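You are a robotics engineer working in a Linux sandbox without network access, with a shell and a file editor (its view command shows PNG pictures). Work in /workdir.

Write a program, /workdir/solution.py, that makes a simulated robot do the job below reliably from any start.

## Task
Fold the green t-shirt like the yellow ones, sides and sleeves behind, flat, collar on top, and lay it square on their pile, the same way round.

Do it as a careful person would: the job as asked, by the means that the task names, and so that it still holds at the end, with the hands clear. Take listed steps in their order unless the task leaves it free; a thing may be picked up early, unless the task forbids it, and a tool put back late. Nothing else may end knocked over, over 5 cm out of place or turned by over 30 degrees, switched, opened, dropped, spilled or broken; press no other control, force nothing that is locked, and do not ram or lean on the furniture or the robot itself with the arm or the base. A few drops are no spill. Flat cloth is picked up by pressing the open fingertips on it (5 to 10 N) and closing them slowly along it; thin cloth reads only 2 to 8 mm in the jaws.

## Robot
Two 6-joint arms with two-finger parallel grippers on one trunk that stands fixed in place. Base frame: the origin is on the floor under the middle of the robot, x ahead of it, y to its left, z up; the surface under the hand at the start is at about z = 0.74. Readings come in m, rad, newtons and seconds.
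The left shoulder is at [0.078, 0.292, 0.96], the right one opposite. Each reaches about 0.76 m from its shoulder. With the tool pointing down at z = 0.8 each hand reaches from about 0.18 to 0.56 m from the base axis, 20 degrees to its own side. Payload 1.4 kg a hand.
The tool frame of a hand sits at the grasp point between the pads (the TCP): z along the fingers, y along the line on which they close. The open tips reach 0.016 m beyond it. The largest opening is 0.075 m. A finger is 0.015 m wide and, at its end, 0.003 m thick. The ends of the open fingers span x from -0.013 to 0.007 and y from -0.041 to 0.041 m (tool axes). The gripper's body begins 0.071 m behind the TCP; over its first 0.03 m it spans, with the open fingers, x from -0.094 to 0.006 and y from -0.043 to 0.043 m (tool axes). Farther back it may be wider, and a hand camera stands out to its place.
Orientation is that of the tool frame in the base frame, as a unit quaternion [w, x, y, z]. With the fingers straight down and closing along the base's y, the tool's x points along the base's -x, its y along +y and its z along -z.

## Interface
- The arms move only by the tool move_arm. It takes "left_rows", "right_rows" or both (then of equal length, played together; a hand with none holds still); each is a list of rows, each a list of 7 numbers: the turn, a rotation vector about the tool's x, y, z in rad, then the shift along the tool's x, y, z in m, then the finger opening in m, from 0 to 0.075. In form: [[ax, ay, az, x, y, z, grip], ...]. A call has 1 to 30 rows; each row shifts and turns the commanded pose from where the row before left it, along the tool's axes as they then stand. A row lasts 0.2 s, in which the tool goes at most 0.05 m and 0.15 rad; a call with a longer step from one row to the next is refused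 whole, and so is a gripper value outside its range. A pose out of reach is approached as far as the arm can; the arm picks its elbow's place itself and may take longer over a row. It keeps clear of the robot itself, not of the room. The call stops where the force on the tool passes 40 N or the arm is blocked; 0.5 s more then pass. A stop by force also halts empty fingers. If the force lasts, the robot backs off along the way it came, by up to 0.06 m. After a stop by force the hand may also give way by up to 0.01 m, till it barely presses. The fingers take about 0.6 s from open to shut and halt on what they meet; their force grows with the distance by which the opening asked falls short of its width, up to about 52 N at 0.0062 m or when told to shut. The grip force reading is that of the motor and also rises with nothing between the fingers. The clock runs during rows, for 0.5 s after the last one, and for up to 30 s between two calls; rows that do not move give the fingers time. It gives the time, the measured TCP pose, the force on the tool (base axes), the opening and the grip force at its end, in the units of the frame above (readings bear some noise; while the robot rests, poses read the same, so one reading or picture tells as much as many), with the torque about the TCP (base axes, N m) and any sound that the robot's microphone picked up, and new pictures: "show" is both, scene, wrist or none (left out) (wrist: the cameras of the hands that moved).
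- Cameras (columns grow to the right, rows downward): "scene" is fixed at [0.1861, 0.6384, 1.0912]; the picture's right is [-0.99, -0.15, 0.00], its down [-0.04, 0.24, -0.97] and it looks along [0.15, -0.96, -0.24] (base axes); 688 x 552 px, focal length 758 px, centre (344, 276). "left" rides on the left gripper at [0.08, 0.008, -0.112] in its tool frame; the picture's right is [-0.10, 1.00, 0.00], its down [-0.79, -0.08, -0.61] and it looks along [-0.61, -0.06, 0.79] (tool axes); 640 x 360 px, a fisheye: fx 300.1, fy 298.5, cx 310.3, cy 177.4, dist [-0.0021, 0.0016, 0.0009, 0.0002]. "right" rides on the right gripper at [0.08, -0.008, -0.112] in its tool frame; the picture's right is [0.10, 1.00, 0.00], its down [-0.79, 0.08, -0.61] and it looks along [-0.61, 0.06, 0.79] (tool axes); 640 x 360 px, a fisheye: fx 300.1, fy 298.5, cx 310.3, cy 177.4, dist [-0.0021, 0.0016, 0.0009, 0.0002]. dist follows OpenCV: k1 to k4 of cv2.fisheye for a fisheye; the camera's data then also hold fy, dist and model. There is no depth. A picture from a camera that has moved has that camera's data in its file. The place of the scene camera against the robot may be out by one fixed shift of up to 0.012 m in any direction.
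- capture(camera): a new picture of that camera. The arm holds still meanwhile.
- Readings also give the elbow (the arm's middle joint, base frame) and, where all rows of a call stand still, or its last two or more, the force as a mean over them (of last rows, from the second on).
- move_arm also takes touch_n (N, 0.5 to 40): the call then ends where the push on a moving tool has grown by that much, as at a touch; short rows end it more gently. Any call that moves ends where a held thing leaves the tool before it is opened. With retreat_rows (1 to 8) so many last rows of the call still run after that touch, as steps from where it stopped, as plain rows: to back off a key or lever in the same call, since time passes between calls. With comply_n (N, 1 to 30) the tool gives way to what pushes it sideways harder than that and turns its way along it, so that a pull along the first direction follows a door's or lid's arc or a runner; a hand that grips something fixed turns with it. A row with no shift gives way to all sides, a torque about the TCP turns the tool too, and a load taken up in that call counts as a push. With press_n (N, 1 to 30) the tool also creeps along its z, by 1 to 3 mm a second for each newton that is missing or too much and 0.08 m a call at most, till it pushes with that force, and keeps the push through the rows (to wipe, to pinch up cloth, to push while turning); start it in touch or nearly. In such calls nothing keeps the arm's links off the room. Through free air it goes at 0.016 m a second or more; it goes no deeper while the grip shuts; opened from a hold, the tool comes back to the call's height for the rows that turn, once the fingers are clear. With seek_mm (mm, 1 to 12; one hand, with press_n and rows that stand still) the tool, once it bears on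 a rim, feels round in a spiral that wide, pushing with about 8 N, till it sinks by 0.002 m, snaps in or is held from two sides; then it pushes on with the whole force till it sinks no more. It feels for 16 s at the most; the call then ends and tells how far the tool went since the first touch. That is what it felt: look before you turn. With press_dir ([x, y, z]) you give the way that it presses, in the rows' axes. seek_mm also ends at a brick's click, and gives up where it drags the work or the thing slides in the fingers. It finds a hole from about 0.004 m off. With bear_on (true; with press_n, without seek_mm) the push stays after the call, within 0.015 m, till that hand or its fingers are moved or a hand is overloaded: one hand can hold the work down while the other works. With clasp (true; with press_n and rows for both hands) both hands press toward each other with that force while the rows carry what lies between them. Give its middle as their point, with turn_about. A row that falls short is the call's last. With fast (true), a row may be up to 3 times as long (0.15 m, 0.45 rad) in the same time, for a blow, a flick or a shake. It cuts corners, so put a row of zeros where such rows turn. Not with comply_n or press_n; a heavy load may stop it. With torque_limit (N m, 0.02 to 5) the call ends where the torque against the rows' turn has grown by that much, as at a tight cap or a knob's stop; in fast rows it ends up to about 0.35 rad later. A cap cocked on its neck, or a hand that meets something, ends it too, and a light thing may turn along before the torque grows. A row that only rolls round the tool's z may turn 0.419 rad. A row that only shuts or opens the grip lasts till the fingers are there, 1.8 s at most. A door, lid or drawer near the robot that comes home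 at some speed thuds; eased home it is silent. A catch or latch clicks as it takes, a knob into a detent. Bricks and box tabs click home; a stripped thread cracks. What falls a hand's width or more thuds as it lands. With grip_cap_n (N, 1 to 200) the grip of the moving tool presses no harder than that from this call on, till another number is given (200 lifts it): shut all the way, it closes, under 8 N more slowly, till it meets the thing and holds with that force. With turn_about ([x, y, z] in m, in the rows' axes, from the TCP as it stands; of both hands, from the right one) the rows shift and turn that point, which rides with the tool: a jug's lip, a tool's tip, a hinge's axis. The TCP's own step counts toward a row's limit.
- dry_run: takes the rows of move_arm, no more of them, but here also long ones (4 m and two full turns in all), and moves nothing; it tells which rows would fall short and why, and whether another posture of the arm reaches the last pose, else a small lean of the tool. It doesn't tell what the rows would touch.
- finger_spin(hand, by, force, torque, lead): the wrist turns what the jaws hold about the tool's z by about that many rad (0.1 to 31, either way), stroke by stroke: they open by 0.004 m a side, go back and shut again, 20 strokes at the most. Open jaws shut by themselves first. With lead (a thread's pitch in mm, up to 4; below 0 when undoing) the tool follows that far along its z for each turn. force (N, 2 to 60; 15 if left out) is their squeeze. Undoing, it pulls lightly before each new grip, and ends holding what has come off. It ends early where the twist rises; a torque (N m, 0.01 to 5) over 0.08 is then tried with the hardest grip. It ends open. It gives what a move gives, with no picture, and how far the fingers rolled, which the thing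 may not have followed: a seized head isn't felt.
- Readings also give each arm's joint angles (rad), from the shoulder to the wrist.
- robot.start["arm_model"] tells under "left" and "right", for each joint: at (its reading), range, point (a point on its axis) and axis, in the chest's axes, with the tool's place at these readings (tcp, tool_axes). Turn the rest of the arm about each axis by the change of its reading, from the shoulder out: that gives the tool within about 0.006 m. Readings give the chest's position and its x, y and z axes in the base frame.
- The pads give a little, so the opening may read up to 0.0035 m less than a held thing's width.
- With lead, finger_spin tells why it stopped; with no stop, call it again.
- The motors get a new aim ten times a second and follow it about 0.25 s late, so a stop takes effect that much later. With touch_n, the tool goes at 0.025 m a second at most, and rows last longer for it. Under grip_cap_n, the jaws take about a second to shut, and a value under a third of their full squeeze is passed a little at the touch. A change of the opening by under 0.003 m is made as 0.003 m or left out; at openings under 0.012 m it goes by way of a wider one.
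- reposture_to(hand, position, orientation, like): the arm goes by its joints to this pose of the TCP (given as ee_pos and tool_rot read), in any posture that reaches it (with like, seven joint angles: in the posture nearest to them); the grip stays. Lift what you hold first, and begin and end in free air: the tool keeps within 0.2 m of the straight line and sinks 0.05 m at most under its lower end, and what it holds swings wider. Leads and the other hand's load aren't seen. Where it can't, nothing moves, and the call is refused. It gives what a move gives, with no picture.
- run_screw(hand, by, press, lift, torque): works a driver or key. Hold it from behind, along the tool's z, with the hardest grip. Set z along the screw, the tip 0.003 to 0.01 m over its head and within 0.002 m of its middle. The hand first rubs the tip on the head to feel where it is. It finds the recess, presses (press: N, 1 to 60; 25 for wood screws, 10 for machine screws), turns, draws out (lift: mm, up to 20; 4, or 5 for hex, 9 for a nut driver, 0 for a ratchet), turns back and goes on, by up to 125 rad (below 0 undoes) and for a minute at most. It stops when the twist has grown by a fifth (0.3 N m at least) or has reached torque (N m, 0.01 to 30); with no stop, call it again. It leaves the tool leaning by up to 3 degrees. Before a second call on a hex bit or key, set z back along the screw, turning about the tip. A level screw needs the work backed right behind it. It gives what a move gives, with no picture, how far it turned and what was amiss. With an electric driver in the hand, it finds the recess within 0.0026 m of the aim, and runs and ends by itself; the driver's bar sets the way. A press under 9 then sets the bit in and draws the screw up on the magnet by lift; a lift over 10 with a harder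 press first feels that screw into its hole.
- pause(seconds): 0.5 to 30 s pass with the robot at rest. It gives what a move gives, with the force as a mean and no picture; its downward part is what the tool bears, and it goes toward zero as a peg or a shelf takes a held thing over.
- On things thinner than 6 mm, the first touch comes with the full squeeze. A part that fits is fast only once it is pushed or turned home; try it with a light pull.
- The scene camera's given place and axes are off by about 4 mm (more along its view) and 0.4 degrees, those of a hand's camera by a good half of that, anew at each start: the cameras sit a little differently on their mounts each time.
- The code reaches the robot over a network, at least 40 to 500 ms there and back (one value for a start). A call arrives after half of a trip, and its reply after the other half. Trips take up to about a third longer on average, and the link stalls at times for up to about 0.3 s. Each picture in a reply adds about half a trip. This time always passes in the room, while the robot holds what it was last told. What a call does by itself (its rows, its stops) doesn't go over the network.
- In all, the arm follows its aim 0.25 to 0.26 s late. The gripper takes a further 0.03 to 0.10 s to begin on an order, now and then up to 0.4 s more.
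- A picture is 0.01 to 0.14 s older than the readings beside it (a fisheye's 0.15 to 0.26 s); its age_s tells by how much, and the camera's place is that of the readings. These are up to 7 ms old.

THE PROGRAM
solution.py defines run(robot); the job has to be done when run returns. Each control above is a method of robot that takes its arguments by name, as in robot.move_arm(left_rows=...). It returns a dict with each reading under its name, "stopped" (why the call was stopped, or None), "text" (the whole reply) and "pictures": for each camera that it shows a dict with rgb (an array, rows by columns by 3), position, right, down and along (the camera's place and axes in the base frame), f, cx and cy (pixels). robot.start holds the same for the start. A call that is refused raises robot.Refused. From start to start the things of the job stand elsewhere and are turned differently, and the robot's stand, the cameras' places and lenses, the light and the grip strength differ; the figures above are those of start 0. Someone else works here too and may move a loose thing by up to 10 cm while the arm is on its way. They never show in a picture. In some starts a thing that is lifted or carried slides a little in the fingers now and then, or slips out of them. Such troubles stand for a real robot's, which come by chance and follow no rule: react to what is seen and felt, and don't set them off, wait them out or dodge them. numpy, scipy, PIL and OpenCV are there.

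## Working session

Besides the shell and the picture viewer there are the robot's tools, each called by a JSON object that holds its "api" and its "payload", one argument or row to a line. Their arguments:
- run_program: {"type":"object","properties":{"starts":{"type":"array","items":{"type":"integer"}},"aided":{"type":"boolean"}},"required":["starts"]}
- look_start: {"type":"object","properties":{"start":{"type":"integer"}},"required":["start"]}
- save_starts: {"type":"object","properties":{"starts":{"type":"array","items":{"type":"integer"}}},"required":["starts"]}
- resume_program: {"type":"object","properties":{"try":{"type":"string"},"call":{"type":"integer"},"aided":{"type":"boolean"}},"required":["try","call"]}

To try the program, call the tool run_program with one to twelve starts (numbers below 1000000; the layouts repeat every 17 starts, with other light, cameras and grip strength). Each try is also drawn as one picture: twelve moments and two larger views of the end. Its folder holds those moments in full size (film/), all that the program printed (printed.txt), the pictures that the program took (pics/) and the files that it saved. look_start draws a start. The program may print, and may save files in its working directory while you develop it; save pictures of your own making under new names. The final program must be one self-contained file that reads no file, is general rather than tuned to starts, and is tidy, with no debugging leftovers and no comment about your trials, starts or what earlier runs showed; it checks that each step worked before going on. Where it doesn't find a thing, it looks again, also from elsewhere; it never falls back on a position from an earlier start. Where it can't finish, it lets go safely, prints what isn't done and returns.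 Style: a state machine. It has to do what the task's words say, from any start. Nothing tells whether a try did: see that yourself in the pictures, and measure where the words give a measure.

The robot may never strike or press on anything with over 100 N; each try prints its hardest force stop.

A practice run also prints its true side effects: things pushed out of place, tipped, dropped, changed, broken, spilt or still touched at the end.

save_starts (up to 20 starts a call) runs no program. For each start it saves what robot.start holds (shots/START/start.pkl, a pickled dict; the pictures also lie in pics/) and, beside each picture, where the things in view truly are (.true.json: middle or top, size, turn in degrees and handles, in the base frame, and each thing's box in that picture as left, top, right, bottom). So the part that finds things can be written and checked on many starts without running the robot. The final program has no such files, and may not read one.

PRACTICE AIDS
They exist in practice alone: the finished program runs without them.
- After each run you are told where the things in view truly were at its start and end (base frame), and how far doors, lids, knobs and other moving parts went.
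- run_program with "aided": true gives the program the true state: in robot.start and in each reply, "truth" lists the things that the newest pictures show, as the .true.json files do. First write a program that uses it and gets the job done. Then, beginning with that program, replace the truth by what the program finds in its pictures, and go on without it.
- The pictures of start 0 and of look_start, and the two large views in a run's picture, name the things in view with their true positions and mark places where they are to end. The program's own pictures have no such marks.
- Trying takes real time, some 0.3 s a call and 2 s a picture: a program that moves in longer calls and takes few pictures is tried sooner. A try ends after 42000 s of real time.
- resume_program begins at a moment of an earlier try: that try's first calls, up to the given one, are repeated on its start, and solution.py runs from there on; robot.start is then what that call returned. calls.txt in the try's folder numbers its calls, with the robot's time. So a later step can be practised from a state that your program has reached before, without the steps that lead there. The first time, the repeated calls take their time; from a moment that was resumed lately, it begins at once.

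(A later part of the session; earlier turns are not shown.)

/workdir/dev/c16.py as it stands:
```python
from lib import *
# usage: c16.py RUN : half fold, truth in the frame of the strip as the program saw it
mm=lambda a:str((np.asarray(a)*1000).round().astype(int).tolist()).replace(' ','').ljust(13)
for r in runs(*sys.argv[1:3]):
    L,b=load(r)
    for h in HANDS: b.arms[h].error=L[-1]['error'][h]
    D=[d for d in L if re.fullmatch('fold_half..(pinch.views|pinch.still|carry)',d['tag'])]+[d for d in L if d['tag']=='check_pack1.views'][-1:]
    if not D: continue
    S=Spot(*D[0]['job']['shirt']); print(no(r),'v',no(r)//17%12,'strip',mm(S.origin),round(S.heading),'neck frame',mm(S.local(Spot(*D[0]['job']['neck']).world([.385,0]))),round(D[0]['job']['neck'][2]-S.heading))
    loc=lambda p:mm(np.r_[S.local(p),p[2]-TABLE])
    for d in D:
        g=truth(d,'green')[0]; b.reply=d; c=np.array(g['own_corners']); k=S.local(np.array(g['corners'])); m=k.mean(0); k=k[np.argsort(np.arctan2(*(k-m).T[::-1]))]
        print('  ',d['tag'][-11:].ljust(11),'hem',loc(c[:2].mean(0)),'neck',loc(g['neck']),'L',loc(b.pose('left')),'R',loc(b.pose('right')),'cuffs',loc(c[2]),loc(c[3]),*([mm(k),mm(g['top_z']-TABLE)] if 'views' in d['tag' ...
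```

{"api": "run_program", "payload": {
  "starts": [5109,5131,5150,5158,5172,5197,5217,5219,5238,5258,5278,5300],
  "aided": true
}}

```text
start 5109: the program ran to its end; ended at 268 s after 126 calls; force stops 0; side effects: none; picture: runs/017_start5109/film.png
truly, at the start (base frame, m): green t-shirt middle [0.528, 0.131, 0.742], its own corners (two of the hem, then the upper outer ends) [[0.356, -0.057, 0.742], [0.297, 0.238, 0.742], [0.582, 0.377, 0.743], [0.672, -0.075, 0.743]], the middle of its top edge [0.704, 0.166, 0.742], 100% lying open; folded yellow t-shirt middle [0.39, -0.284, 0.77], turned -70.0 degrees; folded yellow t-shirt middle [0.392, -0.273, 0.75], turned -72.0 degrees
truly, at the end (base frame, m): green t-shirt middle [0.356, -0.259, 0.777], its own corners (two of the hem, then the upper outer ends) [[0.364, -0.157, 0.751], [0.357, -0.196, 0.779], [0.384, -0.394, 0.749], [0.44, -0.177, 0.774]], the middle of its top edge [0.474, -0.285, 0.782], 43% lying open; folded yellow t-shirt middle [0.39, -0.284, 0.77], turned -70.0 degrees; folded yellow t-shirt middle [0.392, -0.273, 0.75], turned -72.0 degrees
Not done: the folded shirt lies on the pile, but does not match it. It measures 27.0 by 20.9 cm; its edges are up to 6.7 cm off the pile's.

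start 5131: the program ran to its end; ended at 183 s after 106 calls; force stops 0; side effects: none; picture: runs/017_start5131/film.png
truly, at the start (base frame, m): green t-shirt middle [0.423, 0.011, 0.742], its own corners (two of the hem, then the upper outer ends) [[0.19, -0.091, 0.742], [0.256, 0.203, 0.742], [0.572, 0.214, 0.743], [0.471, -0.236, 0.743]], the middle of its top edge [0.598, -0.028, 0.742], 100% lying open; folded yellow t-shirt middle [0.488, -0.454, 0.77], turned -114.0 degrees; folded yellow t-shirt middle [0.49, -0.452, 0.75], turned -116.0 degrees
truly, at the end (base frame, m): green t-shirt middle [0.452, -0.437, 0.793], its own corners (two of the hem, then the upper outer ends) [[0.498, -0.404, 0.793], [0.491, -0.447, 0.791], [0.474, -0.432, 0.795], [0.461, -0.479, 0.795]], the middle of its top edge [0.563, -0.49, 0.779], 32% lying open; folded yellow t-shirt middle [0.463, -0.451, 0.77], turned -120.0 degrees; folded yellow t-shirt middle [0.489, -0.452, 0.75], turned -117.0 degrees
Not done: the folded shirt lies on the pile, but does not match it. It measures 18.2 by 22.0 cm; its edges are up to 2.8 cm off the pile's.

start 5150: the program ran to its end; ended at 190 s after 100 calls; force stops 0; side effects: none; picture: runs/017_start5150/film.png
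truly, at the start (base frame, m): green t-shirt middle [0.512, -0.01, 0.742], its own corners (two of the hem, then the upper outer ends) [[0.324, -0.182, 0.742], [0.292, 0.118, 0.742], [0.588, 0.229, 0.743], [0.636, -0.229, 0.743]], the middle of its top edge [0.691, 0.009, 0.742], 100% lying open; folded yellow t-shirt middle [0.476, -0.484, 0.77], turned -94.0 degrees
truly, at the end (base frame, m): green t-shirt middle [0.44, -0.485, 0.793], its own corners (two of the hem, then the upper outer ends) [[0.506, -0.467, 0.789], [0.504, -0.512, 0.79], [0.474, -0.456, 0.796], [0.457, -0.518, 0.794]], the middle of its top edge [0.54, -0.509, 0.788], 29% lying open; folded yellow t-shirt middle [0.453, -0.484, 0.77], turned -101.0 degrees; folded yellow t-shirt middle [0.481, -0.479, 0.75], turned -97.0 degrees
Done: the folded shirt lies square on the pile. It measures 18.0 by 19.6 cm; its edges are up to 2.1 cm off the pile's.

start 5158: the program ran to its end; ended at 181 s after 88 calls; force stops 0; side effects: none; picture: runs/017_start5158/film.png
truly, at the start (base frame, m): green t-shirt middle [0.439, 0.062, 0.742], its own corners (two of the hem, then the upper outer ends) [[0.318, -0.161, 0.742], [0.19, 0.111, 0.742], [0.433, 0.313, 0.743], [0.629, -0.104, 0.743]], the middle of its top edge [0.602, 0.138, 0.742], 100% lying open; folded yellow t-shirt middle [0.379, -0.352, 0.77], turned -63.0 degrees; folded yellow t-shirt middle [0.381, -0.344, 0.75], turned -65.0 degrees
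truly, at the end (base frame, m): green t-shirt middle [0.375, -0.355, 0.792], its own corners (two of the hem, then the upper outer ends) [[0.431, -0.289, 0.79], [0.442, -0.332, 0.79], [0.386, -0.364, 0.788], [0.411, -0.322, 0.786]], the middle of its top edge [0.465, -0.319, 0.782], 30% lying open; folded yellow t-shirt middle [0.379, -0.352, 0.77], turned -63.0 degrees; folded yellow t-shirt middle [0.381, -0.344, 0.75], turned -65.0 degrees
Done: the folded shirt lies square on the pile. It measures 19.2 by 18.9 cm; its edges are up to 1.2 cm off the pile's.

start 5172: the program ran to its end; ended at 178 s after 80 calls; force stops 0; side effects: none; picture: runs/017_start5172/film.png
truly, at the start (base frame, m): green t-shirt middle [0.407, 0.011, 0.742], its own corners (two of the hem, then the upper outer ends) [[0.191, -0.124, 0.742], [0.214, 0.176, 0.742], [0.525, 0.233, 0.743], [0.49, -0.226, 0.743]], the middle of its top edge [0.586, -0.003, 0.742], 100% lying open; folded yellow t-shirt middle [0.327, -0.398, 0.77], turned -76.0 degrees; folded yellow t-shirt middle [0.331, -0.388, 0.75], turned -79.0 degrees
truly, at the end (base frame, m): green t-shirt middle [0.318, -0.406, 0.793], its own corners (two of the hem, then the upper outer ends) [[0.398, -0.366, 0.789], [0.401, -0.398, 0.789], [0.34, -0.382, 0.786], [0.33, -0.43, 0.794]], the middle of its top edge [0.41, -0.407, 0.793], 27% lying open; folded yellow t-shirt middle [0.318, -0.405, 0.77], turned -78.0 degrees; folded yellow t-shirt middle [0.331, -0.388, 0.75], turned -79.0 degrees
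Done: the folded shirt lies square on the pile. It measures 17.9 by 18.3 cm; its edges are up to 2.4 cm off the pile's.

start 5197: the program ran to its end; ended at 182 s after 101 calls; force stops 0; side effects: none; picture: runs/017_start5197/film.png
truly, at the start (base frame, m): green t-shirt middle [0.449, -0.06, 0.742], its own corners (two of the hem, then the upper outer ends) [[0.257, -0.227, 0.742], [0.232, 0.073, 0.742], [0.53, 0.178, 0.743], [0.569, -0.281, 0.743]], the middle of its top edge [0.628, -0.045, 0.742], 100% lying open; folded yellow t-shirt middle [0.306, -0.401, 0.77], turned -78.0 degrees; folded yellow t-shirt middle [0.31, -0.392, 0.75], turned -80.0 degrees
truly, at the end (base frame, m): green t-shirt middle [0.283, -0.404, 0.793], its own corners (two of the hem, then the upper outer ends) [[0.352, -0.368, 0.789], [0.364, -0.411, 0.789], [0.318, -0.458, 0.789], [0.297, -0.421, 0.789]], the middle of its top edge [0.379, -0.397, 0.783], 29% lying open; folded yellow t-shirt middle [0.309, -0.392, 0.75], turned -80.0 degrees; folded yellow t-shirt middle [0.289, -0.412, 0.77], turned -81.0 degrees
Not done: the folded shirt lies on the pile, but does not match it. It measures 18.7 by 19.3 cm; its edges are up to 2.8 cm off the pile's.

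start 5217: the program ran to its end; ended at 133 s after 81 calls; force stops 0; side effects: none; picture: runs/017_start5217/film.png
truly, at the start (base frame, m): green t-shirt middle [0.419, 0.014, 0.742], its own corners (two of the hem, then the upper outer ends) [[0.204, -0.122, 0.742], [0.225, 0.178, 0.743], [0.536, 0.236, 0.743], [0.504, -0.223, 0.743]], the middle of its top edge [0.598, 0.001, 0.742], 100% lying open; folded yellow t-shirt middle [0.39, -0.432, 0.77], turned -53.0 degrees; folded yellow t-shirt middle [0.39, -0.43, 0.75], turned -56.0 degrees
truly, at the end (base frame, m): green t-shirt middle [0.374, -0.453, 0.792], its own corners (two of the hem, then the upper outer ends) [[0.428, -0.393, 0.789], [0.445, -0.416, 0.79], [0.387, -0.407, 0.79], [0.437, -0.475, 0.794]], the middle of its top edge [0.463, -0.421, 0.786], 28% lying open; folded yellow t-shirt middle [0.39, -0.43, 0.75], turned -56.0 degrees; folded yellow t-shirt middle [0.376, -0.451, 0.77], turned -57.0 degrees
Not done: the folded shirt lies on the pile, but does not match it. It measures 18.6 by 19.0 cm; its edges are up to 3.6 cm off the pile's.

start 5219: the program ran to its end; ended at 175 s after 94 calls; force stops 0; side effects: none; picture: runs/017_start5219/film.png
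truly, at the start (base frame, m): green t-shirt middle [0.392, 0.004, 0.742], its own corners (two of the hem, then the upper outer ends) [[0.2, -0.163, 0.742], [0.175, 0.137, 0.742], [0.474, 0.241, 0.743], [0.511, -0.218, 0.743]], the middle of its top edge [0.571, 0.018, 0.742], 100% lying open; folded yellow t-shirt middle [0.372, -0.377, 0.77], turned -84.0 degrees; folded yellow t-shirt middle [0.377, -0.369, 0.75], turned -87.0 degrees
truly, at the end (base frame, m): green t-shirt middle [0.331, -0.308, 0.766], its own corners (two of the hem, then the upper outer ends) [[0.277, -0.138, 0.752], [0.338, -0.137, 0.757], [0.523, -0.343, 0.743], [0.36, -0.377, 0.791]], the middle of its top edge [0.336, -0.472, 0.778], 59% lying open; folded yellow t-shirt middle [0.372, -0.377, 0.77], turned -84.0 degrees; folded yellow t-shirt middle [0.377, -0.369, 0.75], turned -87.0 degrees
Not done: the folded shirt lies on the pile, but does not match it. It measures 29.6 by 27.0 cm; its edges are up to 15.9 cm off the pile's.

start 5238: the program ran to its end; ended at 146 s after 79 calls; force stops 0; side effects: none; picture: runs/017_start5238/film.png
truly, at the start (base frame, m): green t-shirt middle [0.443, 0.014, 0.742], its own corners (two of the hem, then the upper outer ends) [[0.256, -0.159, 0.742], [0.222, 0.14, 0.743], [0.518, 0.254, 0.743], [0.569, -0.204, 0.743]], the middle of its top edge [0.622, 0.034, 0.742], 100% lying open; folded yellow t-shirt middle [0.356, -0.458, 0.77], turned -82.0 degrees; folded yellow t-shirt middle [0.361, -0.449, 0.75], turned -85.0 degrees
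truly, at the end (base frame, m): green t-shirt middle [0.336, -0.474, 0.793], its own corners (two of the hem, then the upper outer ends) [[0.381, -0.42, 0.792], [0.389, -0.47, 0.79], [0.365, -0.451, 0.786], [0.334, -0.464, 0.786]], the middle of its top edge [0.448, -0.494, 0.77], 31% lying open; folded yellow t-shirt middle [0.361, -0.449, 0.75], turned -85.0 degrees; folded yellow t-shirt middle [0.334, -0.47, 0.77], turned -85.0 degrees
Done: the folded shirt lies square on the pile. It measures 19.1 by 20.4 cm; its edges are up to 2.5 cm off the pile's.

start 5258: the program ran to its end; ended at 194 s after 87 calls; force stops 0; side effects: none; picture: runs/017_start5258/film.png
truly, at the start (base frame, m): green t-shirt middle [0.466, -0.083, 0.742], its own corners (two of the hem, then the upper outer ends) [[0.275, -0.25, 0.742], [0.248, 0.05, 0.743], [0.546, 0.156, 0.743], [0.587, -0.303, 0.743]], the middle of its top edge [0.645, -0.067, 0.742], 100% lying open; folded yellow t-shirt middle [0.414, -0.454, 0.77], turned -63.0 degrees; folded yellow t-shirt middle [0.415, -0.445, 0.75], turned -66.0 degrees
truly, at the end (base frame, m): green t-shirt middle [0.405, -0.465, 0.792], its own corners (two of the hem, then the upper outer ends) [[0.469, -0.413, 0.79], [0.487, -0.448, 0.792], [0.433, -0.459, 0.786], [0.42, -0.446, 0.785]], the middle of its top edge [0.498, -0.439, 0.787], 31% lying open; folded yellow t-shirt middle [0.414, -0.454, 0.77], turned -63.0 degrees; folded yellow t-shirt middle [0.415, -0.445, 0.75], turned -66.0 degrees
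Done: the folded shirt lies square on the pile. It measures 20.0 by 19.5 cm; its edges are up to 1.8 cm off the pile's.

start 5278: the program ran to its end; ended at 154 s after 87 calls; force stops 0; side effects: none; picture: runs/017_start5278/film.png
truly, at the start (base frame, m): green t-shirt middle [0.491, -0.088, 0.742], its own corners (two of the hem, then the upper outer ends) [[0.313, -0.271, 0.742], [0.264, 0.026, 0.743], [0.552, 0.156, 0.743], [0.628, -0.299, 0.743]], the middle of its top edge [0.668, -0.058, 0.742], 100% lying open; folded yellow t-shirt middle [0.373, -0.429, 0.77], turned -98.0 degrees; folded yellow t-shirt middle [0.377, -0.425, 0.75], turned -101.0 degrees
truly, at the end (base frame, m): green t-shirt middle [0.367, -0.388, 0.773], its own corners (two of the hem, then the upper outer ends) [[0.351, -0.217, 0.754], [0.39, -0.222, 0.758], [0.534, -0.427, 0.741], [0.381, -0.463, 0.804]], the middle of its top edge [0.355, -0.532, 0.745], 55% lying open; folded yellow t-shirt middle [0.373, -0.429, 0.77], turned -98.0 degrees; folded yellow t-shirt middle [0.377, -0.425, 0.75], turned -101.0 degrees
Not done: the folded shirt lies on the pile, but does not match it. It measures 28.8 by 24.6 cm; its edges are up to 12.0 cm off the pile's.

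start 5300: the program ran to its end; ended at 152 s after 86 calls; force stops 0; side effects: none; picture: runs/017_start5300/film.png
truly, at the start (base frame, m): green t-shirt middle [0.501, -0.027, 0.742], its own corners (two of the hem, then the upper outer ends) [[0.343, -0.227, 0.742], [0.263, 0.064, 0.742], [0.536, 0.222, 0.743], [0.66, -0.222, 0.743]], the middle of its top edge [0.674, 0.021, 0.742], 100% lying open; folded yellow t-shirt middle [0.437, -0.449, 0.77], turned -77.0 degrees; folded yellow t-shirt middle [0.441, -0.439, 0.75], turned -79.0 degrees
truly, at the end (base frame, m): green t-shirt middle [0.43, -0.449, 0.792], its own corners (two of the hem, then the upper outer ends) [[0.504, -0.405, 0.79], [0.513, -0.437, 0.79], [0.447, -0.448, 0.791], [0.452, -0.459, 0.795]], the middle of its top edge [0.527, -0.452, 0.792], 29% lying open; folded yellow t-shirt middle [0.437, -0.449, 0.77], turned -77.0 degrees; folded yellow t-shirt middle [0.441, -0.439, 0.75], turned -79.0 degrees
Done: the folded shirt lies square on the pile. It measures 20.3 by 19.0 cm; its edges are up to 2.0 cm off the pile's.
```

```bash
cd /workdir && cd dev && export OMP_NUM_THREADS=1 && cat res.py && python res.py 017; python c15.py 017; python c16.py 017; grep -h "PRINT\|STOP" ../runs/017*/say.txt | cut -c1-200
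```

```text
from lib import *
# usage: res.py RUN [starts]: truth of green + yellows in the ORIGINAL pile frame at each check_pile
mm=lambda a:str((np.asarray(a)*1000).round().astype(int).tolist()).replace(' ','')
for r in runs(*sys.argv[1:3]):
    L,b=load(r); print(no(r),'layout',no(r)%17,'v',no(r)//17%12)
    for h in HANDS: b.arms[h].error=L[-1]['error'][h]
    y=[t for d in L for t in truth(d,'yellow') if t['centre'][2]>.76][0]; Q=Spot(*y['centre'][:2],y['yaw']+90); done=set()
    for i,d in enumerate(L):
        g=truth(d,'green')
        if re.fullmatch('(tow|square)..release.still',d['tag']): b.reply=d; print('   hand',mm(Q.local(b.pose('right'))),mm(b.pose('right')[2]-TABLE),'pile est',mm(Q.local(d['job']['pile'])))
        if re.fullmatch('check_pile..views',d['tag']) and g and d['tag'] not in done:
            done.add(d['tag']); g=g[0]; c=Q.local(np.array(g['corners'])); c=c[np.argsort(np.arctan2(c[:,1],c[:,0]))]; ys=sorted(truth(d,'yellow'),key=lambda t:-t['centre'][2])
            e=([x for x in L[i+3:i+4]] or [d])[0]['job']['pack']
            print('  ',d['tag'][:11],mm(c),'neck',mm(Q.local(g['neck'])),'hem',mm(Q.local(np.mean(g['own_corners'][:2],0))),'a%.0f/%.0f'%(bearing(c[1]+c[2]-c[0]-c[3]),bearing(c[3]-c[0])-90),'top',mm(g['top_z']-.781),'est',mm(Q.local(e)),round(wrapped(e[2]-Q.heading)),'Y',*[mm(Q.local(t['centre']))+'%+d'%(t['yaw']-y['yaw']) for t in ys])
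5109 layout 9 v 0
   hand [-19,-73] 68 pile est [-3,2]
   check_pile1 [[-33,-84],[131,-21],[196,153],[2,222]] neck [152,26] hem [120,180] a-1/-6 top 29 est [51,59] -13 Y [0,0]+0 [6,10]-2
   hand [-52,-56] 70 pile est [-3,3]
   check_pile2 [[-81,-92],[108,-47],[137,140],[-67,163]] neck [109,0] hem [42,132] a3/-3 top 26 est [16,40] -6 Y [0,0]+0 [6,10]-2
   hand [-63,-49] 71 pile est [-3,3]
   check_pile3 [[-79,-115],[85,-66],[109,128],[-93,136]] neck [98,-15] hem [18,118] a6/3 top 28 est [7,30] 2 Y [0,0]+0 [6,10]-2
   hand [-86,-46] 70 pile est [-3,3]
   check_pile4 [[-100,-111],[64,-80],[99,117],[-102,132]] neck [79,-30] hem [9,111] a3/1 top 28 est [-10,17] -6 Y [0,0]+0 [6,10]-2
5131 layout 14 v 1
   hand [-29,-52] 68 pile est [4,1]
   check_pile1 [[-52,-56],[131,-94],[159,37],[-30,92]] neck [141,-34] hem [83,14] a-14/-8 top 37 est [39,-4] -15 Y [-24,-7]-6 [0,2]-2
   hand [-89,-3] 71 pile est [-24,-4]
   check_pile2 [[-112,-72],[99,-73],[95,65],[-116,76]] neck [94,-9] hem [14,24] a-2/1 top 33 est [-8,-1] -1 Y [-24,-7]-6 [0,2]-2
   hand [-103,30] 72 pile est [-22,4]
   check_pile3 [[-134,-66],[80,-66],[73,74],[-135,85]] neck [83,-2] hem [-6,29] a-2/1 top 32 est [-25,4] -1 Y [-24,-7]-6 [0,2]-3
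5150 layout 16 v 2
   hand [-47,-62] 68 pile est [0,1]
   check_pile1 [[-65,-75],[99,-90],[118,68],[-58,87]] neck [111,-13] hem [84,0] a-6/-2 top 35 est [14,-4] -4 Y [-23,-2]-7 [5,5]-3
   hand [-74,24] 64 pile est [-22,5]
   check_pile2 [[-105,-70],[71,-79],[74,83],[-110,82]] neck [78,-4] hem [41,10] a-1/2 top 39 est [-16,8] -1 Y [-23,-2]-7 [5,5]-3
   hand [-88,-39] 62 pile est [-26,3]
   check_pile3 [[-119,-78],[54,-94],[67,67],[-118,78]] neck [66,-20] hem [29,-3] a-4/-0 top 36 est [-25,-5] -4 Y [-23,-2]-7 [5,5]-3
5158 layout 7 v 3
   hand [-41,-68] 68 pile est [1,4]
   check_pile1 [[-51,-81],[113,-81],[106,100],[-75,86]] neck [116,17] hem [91,30] a2/8 top 32 est [25,7] 5 Y [0,0]+0 [5,6]-2
   hand [-76,-30] 62 pile est [-1,1]
   check_pile2 [[-89,-79],[69,-108],[78,97],[-87,87]] neck [92,-10] hem [70,11] a-3/-1 top 34 est [1,-1] -3 Y [0,0]+0 [5,6]-2
5172 layout 4 v 4
   hand [-33,-59] 66 pile est [3,3]
   check_pile1 [[-44,-70],[122,-68],[113,86],[-57,93]] neck [114,4] hem [105,19] a-1/5 top 34 est [31,10] 4 Y [-10,-5]-2 [6,9]-3
   hand [-72,-29] 67 pile est [-9,-1]
   check_pile2 [[-101,-74],[65,-102],[90,71],[-87,87]] neck [78,-29] hem [74,-2] a-7/-5 top 36 est [-3,-9] -6 Y [-10,-5]-2 [6,9]-3
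5197 layout 12 v 5
   hand [-40,-64] 69 pile est [2,4]
   check_pile1 [[-53,-70],[119,-76],[113,93],[-63,91]] neck [111,8] hem [97,14] a-1/4 top 32 est [25,9] 4 Y [-18,-7]-3 [5,8]-2
   hand [-86,-47] 68 pile est [-14,-7]
   check_pile2 [[-106,-83],[62,-114],[74,75],[-93,80]] neck [82,-25] hem [63,-10] a-6/-4 top 31 est [-8,-15] -7 Y [-19,-7]-3 [5,8]-2
   hand [-94,70] 70 pile est [-14,13]
   check_pile3 [[-115,-73],[54,-101],[63,88],[-106,84]] neck [72,-11] hem [53,0] a-4/-3 top 32 est [-15,-5] -6 Y [-19,-7]-3 [5,8]-2
5217 layout 15 v 6
   hand [-36,-53] 67 pile est [1,2]
   check_pile1 [[-49,-65],[109,-92],[130,68],[-46,77]] neck [119,-17] hem [107,3] a-6/-1 top 35 est [34,-3] -2 Y [-23,-7]-4 [1,2]-3
   hand [-87,-1] 61 pile est [-23,1]
   check_pile2 [[-120,-64],[42,-108],[66,77],[-100,75]] neck [65,-35] hem [54,-6] a-7/-8 top 35 est [-21,-12] -8 Y [-23,-7]-4 [1,2]-3
5219 layout 0 v 7
   hand [-16,-71] 67 pile est [-1,1]
   check_pile1 [[-37,-71],[146,-8],[72,293],[-87,277]] neck [26,-67] hem [1,281] a13/8 top 22 est [41,95] 14 Y [0,0]+0 [6,7]-3
   hand [-124,-19] 62 pile est [-1,0]
   check_pile2 [[-112,-92],[154,18],[33,245],[-128,257]] neck [-46,-91] hem [-39,245] a13/3 top 23 est [-20,62] 19 Y [0,0]+0 [6,7]-3
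5238 layout 2 v 8
   hand [-43,-56] 68 pile est [3,2]
   check_pile1 [[-55,-60],[136,-66],[139,56],[-53,102]] neck [117,-20] hem [77,33] a-8/-1 top 33 est [28,12] -3 Y [-23,-9]-3 [6,8]-3
   hand [-89,-39] 70 pile est [-19,-7]
   check_pile2 [[-112,-87],[91,-100],[94,35],[-104,75]] neck [86,-48] hem [31,9] a-7/-3 top 35 est [-9,-9] -5 Y [-23,-9]-3 [6,8]-3
5258 layout 5 v 9
   hand [-37,-70] 67 pile est [2,0]
   check_pile1 [[-53,-80],[117,-81],[94,117],[-70,86]] neck [118,11] hem [101,19] a5/6 top 35 est [29,6] 7 Y [0,0]+0 [5,8]-3
   hand [-76,-45] 69 pile est [0,-3]
   check_pile2 [[-103,-82],[60,-114],[75,85],[-93,80]] neck [82,-25] hem [68,-8] a-5/-4 top 36 est [-5,-10] -1 Y [0,0]+0 [5,8]-3
5278 layout 8 v 10
   hand [-15,-50] 68 pile est [3,2]
   check_pile1 [[-29,-62],[94,-79],[136,280],[-23,293]] neck [41,-70] hem [57,278] a-6/-1 top 21 est [59,92] 1 Y [0,0]+0 [3,5]-3
   hand [-78,-43] 63 pile est [4,5]
   check_pile2 [[-81,-123],[96,-75],[46,216],[-113,214]] neck [-3,-105] hem [-32,207] a8/5 top 28 est [4,48] 12 Y [0,0]+0 [3,5]-3
5300 layout 13 v 11
   hand [-30,-62] 69 pile est [3,3]
   check_pile1 [[-47,-70],[118,-73],[96,112],[-69,84]] neck [122,9] hem [103,35] a4/8 top 34 est [33,10] 6 Y [0,0]+0 [6,9]-2
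   hand [-72,-18] 59 pile est [1,2]
   check_pile2 [[-99,-68],[60,-106],[81,94],[-89,85]] neck [87,-23] hem [76,11] a-5/-4 top 36 est [5,-2] -3 Y [0,0]+0 [6,9]-2
fold 1
5109 CUFF hand [291,205,1]    c [304,212,1]    w1.8 > hand [300,-27,20]   [-33,-10,27]   c [309,-24,11]   > [302,-58,12]   | HEM [20,135,4]     > [23,43,13]     c [6,47,12]      [8,19,14]      neck [378,3,2]     
5131 CUFF hand [288,215,-2]   c [305,224,2]    w2.1 > hand [276,-22,17]   [-14,-7,14]    c [289,-21,14]   > [261,-57,16]   | HEM [16,142,3]     > [18,37,13]     c [-1,31,9]      [1,31,11]      neck [376,8,2]     
5150 CUFF hand [288,216,-1]   c [304,224,1]    w1.5 > hand [278,-26,18]   [-31,10,18]    c [293,-15,17]   > [294,-22,20]   | HEM [16,135,5]     > [16,26,9]      c [3,28,12]      [2,20,14]      neck [377,18,2]    
5158 CUFF hand [285,221,0]    c [296,229,1]    w1.6 > hand [290,-12,19]   [-23,-5,20]    c [301,-7,16]    > [302,-48,13]   | HEM [15,138,6]     > [22,34,15]     c [5,39,11]      [4,28,19]      neck [372,12,2]    
5172 CUFF hand [292,222,1]    c [302,228,1]    w1.7 > hand [289,-22,15]   [-25,0,25]     c [297,-15,10]   > [292,-24,13]   | HEM [25,142,1]     > [28,38,14]     c [4,36,15]      [8,28,15]      neck [377,9,2]     
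5197 CUFF hand [290,221,0]    c [301,228,1]    w1.6 > hand [284,-25,20]   [-31,5,22]     c [294,-17,17]   > [287,-36,15]   | HEM [23,143,5]     > [20,33,14]     c [2,24,13]      [6,21,14]      neck [377,10,2]    
5217 CUFF hand [293,220,1]    c [300,221,1]    w1.6 > hand [301,-19,20]   [-17,-2,22]    c [303,-12,17]   > [309,-48,11]   | HEM [20,147,7]     > [22,40,15]     c [3,37,11]      [2,9,13]       neck [375,7,2]     
5219 CUFF hand [291,218,1]    c [304,225,1]    w1.6 > hand [286,-25,19]   [-21,-6,22]    c [301,-22,12]   > [294,-54,17]   | HEM [21,143,8]     > [19,36,16]     c [1,41,11]      [1,26,14]      neck [377,9,2]     
5238 CUFF hand [292,222,3]    c [303,227,1]    w1.7 > hand [278,-21,21]   [-29,-10,20]   c [285,-27,17]   > [275,-39,15]   | HEM [16,141,6]     > [19,38,13]     c [-3,36,10]     [1,37,13]      neck [379,12,2]    
5258 CUFF hand [286,217,1]    c [298,226,1]    w1.5 > hand [296,-19,17]   [-22,-2,25]    c [313,-17,12]   > [317,-22,9]    | HEM [17,140,5]     > [16,33,13]     c [2,33,11]      [3,12,10]      neck [378,8,2]     
5278 CUFF hand [286,221,1]    c [299,230,2]    w1.9 > hand [284,-20,19]   [-27,-9,21]    c [292,-16,6]    > [294,-19,11]   | HEM [23,137,6]     > [25,32,16]     c [9,36,16]      [7,26,15]      neck [380,13,2]    
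5300 CUFF hand [294,221,0]    c [303,221,1]    w1.6 > hand [289,-21,19]   [-27,-1,20]    c [299,-25,19]   > [303,-32,10]   | HEM [23,141,7]     > [26,34,16]     c [6,30,14]      [8,12,15]      neck [377,11,2]    
fold 2
5109 CUFF hand [286,219,0]    c [303,226,2]    w1.6 > hand [284,-14,19]   [-19,-2,13]    c [303,-3,12]    > [302,-7,12]    | HEM [22,136,13]    > [20,28,12]     c [15,40,26]     [-3,15,19]     neck [373,22,2]    
5131 CUFF hand [285,219,-1]   c [305,226,1]    w1.7 > hand [281,-22,18]   [-24,-1,16]    c [291,-26,15]   > [296,-25,21]   | HEM [12,141,4]     > [15,30,12]     c [0,27,12]      [1,17,16]      neck [376,11,2]    
5150 CUFF hand [295,221,1]    c [304,222,1]    w1.5 > hand [290,-21,22]   [-35,11,21]    c [298,-18,20]   > [300,-31,20]   | HEM [17,146,4]     > [23,52,12]     c [6,49,9]       [2,36,14]      neck [376,9,2]     
5158 CUFF hand [272,221,0]    c [287,233,1]    w2.0 > hand [284,-6,17]    [-24,-6,18]    c [292,1,11]     > [292,-16,16]   | HEM [43,139,8]     > [30,31,15]     c [11,31,14]     [12,25,17]     neck [375,5,2]     
5172 CUFF hand [292,224,0]    c [308,227,1]    w1.7 > hand [291,-19,18]   [-17,-9,16]    c [296,-17,8]    > [280,-39,18]   | HEM [32,139,4]     > [33,31,14]     c [14,43,20]     [11,28,22]     neck [380,7,2]     
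5197 CUFF hand [289,216,1]    c [303,223,4]    w1.6 > hand [292,-24,19]   [-34,9,21]     c [306,-15,20]   > [305,-20,25]   | HEM [19,140,7]     > [28,45,12]     c [17,53,11]     [12,36,15]     neck [380,4,2]     
5217 CUFF hand [291,224,-1]   c [305,231,1]    w2.0 > hand [292,-8,18]    [-18,-3,14]    c [300,1,11]     > [296,-9,21]    | HEM [23,145,4]     > [23,39,13]     c [3,42,14]      [2,32,16]      neck [373,11,2]    
5219 CUFF hand [286,218,2]    c [304,228,1]    w1.6 > hand [277,-21,17]   [-29,-6,19]    c [292,-11,12]   > [291,-29,24]   | HEM [22,138,7]     > [24,42,14]     c [8,45,14]      [9,31,19]      neck [380,8,2]     
5238 CUFF hand [286,223,0]    c [302,229,2]    w1.4 > hand [281,-17,20]   [-10,-12,12]   c [290,0,18]     > [294,-28,23]   | HEM [16,142,12]    > [19,37,15]     c [6,45,9]       [5,34,21]      neck [377,9,2]     
5258 CUFF hand [285,227,0]    c [302,233,1]    w1.5 > hand [284,-5,17]    [-16,-9,16]    c [295,11,11]    > [298,-1,24]    | HEM [17,137,6]     > [20,32,14]     c [15,37,17]     [4,31,16]      neck [376,10,2]    
5278 CUFF hand [291,226,2]    c [307,229,1]    w1.9 > hand [277,-15,19]   [-33,-5,21]    c [284,-10,10]   > [279,-29,19]   | HEM [20,139,5]     > [24,30,14]     c [7,31,13]      [7,26,18]      neck [378,8,2]     
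5300 CUFF hand [295,220,3]    c [304,228,1]    w1.9 > hand [284,-21,19]   [-32,10,22]    c [288,-10,11]   > [291,-23,14]   | HEM [31,133,4]     > [35,42,11]     c [13,50,16]     [11,39,17]     neck [376,3,2]     
5109 v 0 strip [236,35]      6 neck frame [380,-4]      3
   pinch.views hem [9,-2,15]     neck [380,5,2]     L [361,69,41]   R [369,-85,42]  cuffs [308,-23,11]  [304,58,12]   [[8,-73],[381,-73],[388,57],[5,67]] 39           
   pinch.still hem [13,-1,15]    neck [380,11,2]    L [345,58,4]    R [356,-64,6]   cuffs [312,-23,12]  [313,54,10]  
   pinch.still hem [13,-1,15]    neck [381,11,2]    L [345,58,4]    R [359,-63,41]  cuffs [312,-23,12]  [313,54,10]  
   pinch.views hem [13,-1,15]    neck [381,11,2]    L [345,58,4]    R [359,-63,42]  cuffs [312,-23,12]  [313,54,10]   [[10,-72],[382,-72],[377,66],[8,66]] 37           
   pinch.still hem [38,-25,14]   neck [393,22,2]    L [345,58,4]    R [346,-61,9]   cuffs [333,-22,12]  [319,52,12]  
   pinch.still hem [38,-25,14]   neck [393,22,2]    L [345,58,4]    R [349,-61,40]  cuffs [333,-22,12]  [319,52,12]  
   pinch.views hem [38,-25,14]   neck [393,22,2]    L [345,58,4]    R [349,-61,40]  cuffs [333,-22,12]  [319,52,12]   [[40,-97],[409,-61],[374,72],[28,44]] 37           
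   pinch.still hem [59,-54,15]   neck [397,26,3]    L [345,58,4]    R [339,-59,9]   cuffs [349,-19,14]  [320,51,12]  
   half1.carry hem [43,-47,7]    neck [37,30,24]    L [-2,69,22]    R [18,-67,20]   cuffs [133,106,3]   [24,34,1]    
   pack1.views hem [44,-48,8]    neck [36,32,22]    L [250,273,191] R [73,-55,280]  cuffs [133,106,3]   [25,35,1]     [[12,-82],[160,-107],[145,102],[0,95]] 44           
5131 v 1 strip [230,16]      -1 neck frame [385,-2]      0
   pinch.views hem [11,-10,14]   neck [386,-6,2]    L [370,74,44]   R [365,-78,40]  cuffs [305,-41,21]  [272,57,13]   [[2,-82],[400,-57],[386,59],[5,68]] 37           
   pinch.still hem [19,-8,14]    neck [390,-4,2]    L [358,61,2]    R [358,-68,0]   cuffs [310,-43,21]  [280,57,13]  
   pinch.still hem [19,-8,14]    neck [391,-4,2]    L [358,61,2]    R [356,-68,31]  cuffs [310,-43,21]  [280,57,13]  
   pinch.views hem [19,-8,14]    neck [391,-4,2]    L [358,61,2]    R [356,-68,31]  cuffs [310,-43,21]  [280,57,13]   [[10,-80],[405,-55],[397,47],[13,70]] 36           
   pinch.still hem [39,-28,13]   neck [397,3,2]     L [358,61,2]    R [344,-61,2]   cuffs [327,-46,23]  [289,54,13]  
   pinch.still hem [39,-28,13]   neck [396,5,2]     L [358,61,2]    R [344,-64,33]  cuffs [326,-47,23]  [289,54,13]  
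   pinch.views hem [39,-28,13]   neck [396,5,2]     L [358,61,2]    R [344,-64,33]  cuffs [326,-47,23]  [289,54,13]   [[38,-101],[404,-62],[397,55],[27,51]] 36           
   pinch.still hem [51,-43,13]   neck [398,5,2]     L [358,61,2]    R [335,-59,3]   cuffs [341,-42,25]  [292,51,13]  
   half1.carry hem [38,-41,9]    neck [47,15,34]    L [7,64,23]     R [14,-77,25]   cuffs [55,-29,12]   [53,16,13]   
   pack1.views hem [39,-43,10]   neck [44,17,34]    L [227,319,186] R [79,-60,281]  cuffs [55,-30,12]   [53,16,13]    [[35,-114],[153,-117],[165,40],[-13,68]] 58           
5150 v 2 strip [232,16]      -4 neck frame [386,1]       -2
   pinch.views hem [9,5,14]      neck [382,-2,2]    L [374,81,43]   R [360,-75,36]  cuffs [306,-41,20]  [299,32,15]   [[1,-72],[376,-78],[377,83],[3,83]] 31           
   pinch.still hem [24,13,14]    neck [389,-5,8]    L [371,60,8]    R [356,-61,5]   cuffs [321,-42,19]  [315,30,15]  
   half1.carry hem [15,14,8]     neck [15,14,37]    L [7,77,21]     R [5,-57,26]    cuffs [50,-16,16]   [56,46,14]   
   pack1.views hem [15,14,10]    neck [-27,21,4]    L [210,330,181] R [80,-47,278]  cuffs [50,-16,16]   [57,47,13]    [[-30,-50],[160,-71],[163,91],[-24,95]] 35           
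5158 v 3 strip [242,9]       1 neck frame [384,-10]     -1
   pinch.views hem [11,-4,18]    neck [380,-8,2]    L [369,67,39]   R [360,-86,40]  cuffs [296,-27,16]  [309,49,12]   [[3,-84],[371,-92],[369,90],[5,72]] 24           
   pinch.still hem [30,-5,18]    neck [389,-13,5]   L [370,52,9]    R [360,-73,9]   cuffs [313,-31,15]  [325,47,11]  
   half1.carry hem [16,-4,10]    neck [5,-2,41]     L [14,72,22]    R [5,-72,25]    cuffs [87,14,8]     [46,-7,5]    
   pack1.views hem [15,-4,10]    neck [-17,6,2]     L [228,315,183] R [72,-58,280]  cuffs [87,14,8]     [45,-7,5]     [[-24,-73],[158,-102],[183,70],[10,97]] 39           
5172 v 4 strip [235,6]       0 neck frame [383,3]       1
   pinch.views hem [8,-1,18]     neck [377,3,2]     L [370,78,41]   R [369,-70,39]  cuffs [279,-45,18]  [289,32,13]   [[-3,-75],[370,-83],[373,80],[-3,75]] 30           
   pinch.still hem [23,-6,16]    neck [387,7,2]     L [362,61,7]    R [372,-57,10]  cuffs [295,-46,16]  [305,33,12]  
   half1.carry hem [16,-10,9]    neck [20,1,33]     L [10,61,21]    R [20,-64,21]   cuffs [68,-22,6]    [79,22,19]   
   pack1.views hem [16,-10,8]    neck [-9,-5,3]     L [228,324,176] R [78,-54,281]  cuffs [69,-22,6]    [81,22,18]    [[6,-81],[176,-84],[166,86],[-16,63]] 39           
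5197 v 5 strip [237,12]      -1 neck frame [385,-4]      1
   pinch.views hem [13,4,13]     neck [383,-7,2]    L [367,68,41]   R [370,-83,39]  cuffs [308,-30,25]  [295,41,10]   [[0,-80],[378,-84],[377,82],[4,77]] 32           
   pinch.still hem [34,5,12]     neck [397,-6,4]    L [373,60,8]    R [365,-67,8]   cuffs [327,-32,24]  [313,41,10]  
   half1.carry hem [22,8,9]      neck [-3,9,35]     L [20,71,26]    R [9,-60,27]    cuffs [75,59,9]     [88,20,9]    
   pack1.views hem [22,8,9]      neck [-12,15,2]    L [216,324,182] R [75,-56,279]  cuffs [76,59,9]     [89,20,9]     [[-20,-61],[158,-101],[184,73],[10,97]] 37           
5217 v 6 strip [227,20]      -1 neck frame [385,-2]      0
   pinch.views hem [8,-5,14]     neck [379,-2,2]    L [371,72,43]   R [367,-78,39]  cuffs [303,-24,21]  [313,50,9]    [[2,-81],[374,-88],[368,82],[-3,64]] 26           
   pinch.still hem [25,-5,14]    neck [386,3,7]     L [370,62,6]    R [372,-64,8]   cuffs [318,-32,22]  [329,50,7]   
   half1.carry hem [19,-7,8]     neck [9,5,37]      L [15,72,23]    R [15,-64,24]   cuffs [60,-30,9]    [35,50,9]    
   pack1.views hem [19,-7,9]     neck [-14,4,2]     L [231,316,183] R [76,-54,281]  cuffs [61,-30,9]    [36,51,14]    [[-5,-77],[175,-67],[159,91],[-16,80]] 38           
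5219 v 7 strip [245,16]      -3 neck frame [387,1]       1
   pinch.views hem [10,1,17]     neck [384,4,2]     L [367,77,43]   R [375,-77,41]  cuffs [295,-35,24]  [299,66,12]   [[4,-77],[386,-64],[379,82],[0,68]] 27           
   pinch.still hem [25,11,16]    neck [393,-1,2]    L [362,62,10]   R [363,-62,5]   cuffs [306,-41,22]  [317,64,11]  
   pinch.still hem [25,11,16]    neck [395,0,2]     L [363,61,12]   R [364,-60,39]  cuffs [307,-41,22]  [318,64,11]  
   pinch.views hem [25,11,16]    neck [395,0,2]     L [363,61,12]   R [364,-60,39]  cuffs [307,-41,22]  [318,64,11]   [[14,-66],[393,-68],[407,50],[18,79]] 27           
   pinch.still hem [40,-2,16]    neck [401,7,2]     L [363,61,12]   R [357,-58,8]   cuffs [323,-41,22]  [324,64,13]  
   half1.carry hem [26,-20,15]   neck [59,115,36]   L [1,73,27]     R [8,-71,21]    cuffs [67,-27,14]   [51,67,14]   
   pack1.views hem [26,-20,15]   neck [57,123,14]   L [205,327,184] R [78,-54,284]  cuffs [67,-27,13]   [53,66,15]    [[54,-98],[190,-28],[122,149],[-11,69]] 61           
5238 v 8 strip [227,-15]     6 neck frame [386,3]       0
   pinch.views hem [10,1,17]     neck [385,2,2]     L [370,79,43]   R [373,-77,41]  cuffs [301,-33,23]  [277,46,13]   [[1,-81],[384,-66],[385,69],[5,84]] 41           
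   pinch.still hem [27,-6,17]    neck [396,12,2]    L [363,70,3]    R [360,-59,10]  cuffs [318,-32,23]  [291,47,14]  
   pinch.still hem [27,-6,17]    neck [396,12,2]    L [363,70,3]    R [360,-60,42]  cuffs [318,-32,23]  [291,47,14]  
   pinch.views hem [27,-6,17]    neck [396,12,2]    L [363,70,3]    R [360,-60,42]  cuffs [318,-32,23]  [291,47,14]   [[21,-88],[400,-56],[398,65],[20,77]] 39           
   pinch.still hem [41,-22,16]   neck [397,15,2]    L [363,70,3]    R [345,-54,11]  cuffs [333,-32,22]  [297,47,14]  
   half1.carry hem [20,-27,8]    neck [43,16,34]    L [10,74,24]    R [-2,-61,26]   cuffs [42,-23,5]    [75,-14,6]   
   pack1.views hem [19,-27,8]    neck [8,26,29]     L [274,318,185] R [68,-53,283]  cuffs [42,-23,5]    [75,-14,6]    [[8,-102],[132,-115],[160,54],[-17,77]] 54           
5258 v 9 strip [237,1]       2 neck frame [386,-4]      -2
   pinch.views hem [11,1,13]     neck [384,-1,2]    L [371,73,42]   R [363,-79,38]  cuffs [306,-13,24]  [324,28,7]    [[5,-75],[369,-86],[376,86],[3,75]] 37           
   pinch.still hem [26,3,13]     neck [397,-3,2]    L [378,61,8]    R [357,-63,10]  cuffs [321,-12,23]  [338,30,7]   
   pinch.still hem [26,3,13]     neck [397,-3,2]    L [375,60,39]   R [357,-63,10]  cuffs [321,-11,23]  [338,30,7]   
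   pinch.views hem [26,3,13]     neck [397,-3,2]    L [375,60,39]   R [357,-63,10]  cuffs [321,-11,23]  [338,30,7]    [[20,-75],[401,-56],[389,81],[17,75]] 37           
   pinch.still hem [37,12,13]    neck [404,-4,5]    L [381,61,8]    R [357,-63,9]   cuffs [331,-12,23]  [349,29,7]   
   half1.carry hem [22,18,12]    neck [7,12,37]     L [32,80,19]    R [-1,-69,23]   cuffs [73,12,7]     [79,-3,5]    
   pack1.views hem [21,18,10]    neck [-7,24,2]     L [237,324,183] R [70,-56,281]  cuffs [73,13,7]     [79,-3,5]     [[-14,-78],[155,-100],[194,76],[22,108]] 35           
5278 v 10 strip [239,12]      -2 neck frame [384,2]       -3
   pinch.views hem [9,-4,16]     neck [381,-3,2]    L [373,75,42]   R [360,-77,46]  cuffs [282,-41,19]  [295,27,9]    [[-1,-82],[379,-69],[377,74],[1,69]] 34           
   pinch.still hem [29,2,16]     neck [395,2,2]     L [362,61,10]   R [355,-59,8]   cuffs [301,-40,18]  [313,28,10]  
   pinch.still hem [29,2,16]     neck [395,1,2]     L [362,61,10]   R [354,-61,39]  cuffs [301,-40,18]  [313,28,10]  
   pinch.views hem [29,2,16]     neck [395,1,2]     L [362,61,10]   R [354,-61,39]  cuffs [301,-40,18]  [313,28,10]   [[18,-77],[396,-66],[404,53],[23,76]] 32           
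   pinch.still hem [43,-14,16]   neck [400,13,2]    L [362,61,10]   R [340,-58,9]   cuffs [316,-40,17]  [320,30,9]   
   half1.carry hem [26,-35,16]   neck [59,109,6]    L [2,68,20]     R [5,-72,27]    cuffs [78,-23,7]    [77,24,12]   
   pack1.views hem [26,-36,16]   neck [62,104,5]    L [213,326,186] R [73,-56,282]  cuffs [78,-23,7]    [78,24,13]    [[53,-111],[204,-36],[128,134],[-9,59]] 54           
5300 v 11 strip [237,22]      -4 neck frame [384,2]       1
   pinch.views hem [11,3,16]     neck [378,0,2]     L [364,76,37]   R [373,-76,35]  cuffs [295,-30,14]  [305,40,6]    [[-1,-77],[372,-88],[368,85],[-1,67]] 25           
   pinch.still hem [26,-2,16]    neck [390,0,4]     L [362,60,12]   R [369,-66,7]   cuffs [309,-34,14]  [319,39,6]   
   half1.carry hem [14,-7,10]    neck [-3,7,30]     L [13,69,21]    R [13,-61,25]   cuffs [75,11,10]    [71,23,16]   
   pack1.views hem [13,-7,10]    neck [-16,7,2]     L [204,321,180] R [75,-57,277]  cuffs [75,11,10]    [72,23,16]    [[-5,-79],[175,-73],[157,96],[-7,85]] 38           
  STOP fold_half1.release None ["left hand out of rea: row 8 (row 8: the arm would meet the robot's body; short by 0.006 m and 0.07 rad)"]
PRINT Not done: the folded shirt lies on the pile, but does not match it. It measures 27.0 by 20.9 cm; its edges are up to 6.7 cm off the pile's.
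PRINT Not done: the folded shirt lies on the pile, but does not match it. It measures 18.2 by 22.0 cm; its edges are up to 2.8 cm off the pile's.
PRINT Done: the folded shirt lies square on the pile. It measures 18.0 by 19.6 cm; its edges are up to 2.1 cm off the pile's.
PRINT Done: the folded shirt lies square on the pile. It measures 19.2 by 18.9 cm; its edges are up to 1.2 cm off the pile's.
PRINT Done: the folded shirt lies square on the pile. It measures 17.9 by 18.3 cm; its edges are up to 2.4 cm off the pile's.
  STOP square2.release None ["right hand out of re: row 1 (row 1: the arm would meet the robot's body; short by 0.007 m and 0.07 rad)"]
PRINT Not done: the folded shirt lies on the pile, but does not match it. It measures 18.7 by 19.3 cm; its edges are up to 2.8 cm off the pile's.
PRINT Not done: the folded shirt lies on the pile, but does not match it. It measures 18.6 by 19.0 cm; its edges are up to 3.6 cm off the pile's.
  STOP fold_half1.pinch.rise stopped in row 2 (right hand): the held thing left the tool; the commanded pose is now the measured one []
PRINT Not done: the folded shirt lies on the pile, but does not match it. It measures 29.6 by 27.0 cm; its edges are up to 15.9 cm off the pile's.
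PRINT Done: the folded shirt lies square on the pile. It measures 19.1 by 20.4 cm; its edges are up to 2.5 cm off the pile's.
PRINT Done: the folded shirt lies square on the pile. It measures 20.0 by 19.5 cm; its edges are up to 1.8 cm off the pile's.
PRINT Not done: the folded shirt lies on the pile, but does not match it. It measures 28.8 by 24.6 cm; its edges are up to 12.0 cm off the pile's.
PRINT Done: the folded shirt lies square on the pile. It measures 20.3 by 19.0 cm; its edges are up to 2.0 cm off the pile's.
```

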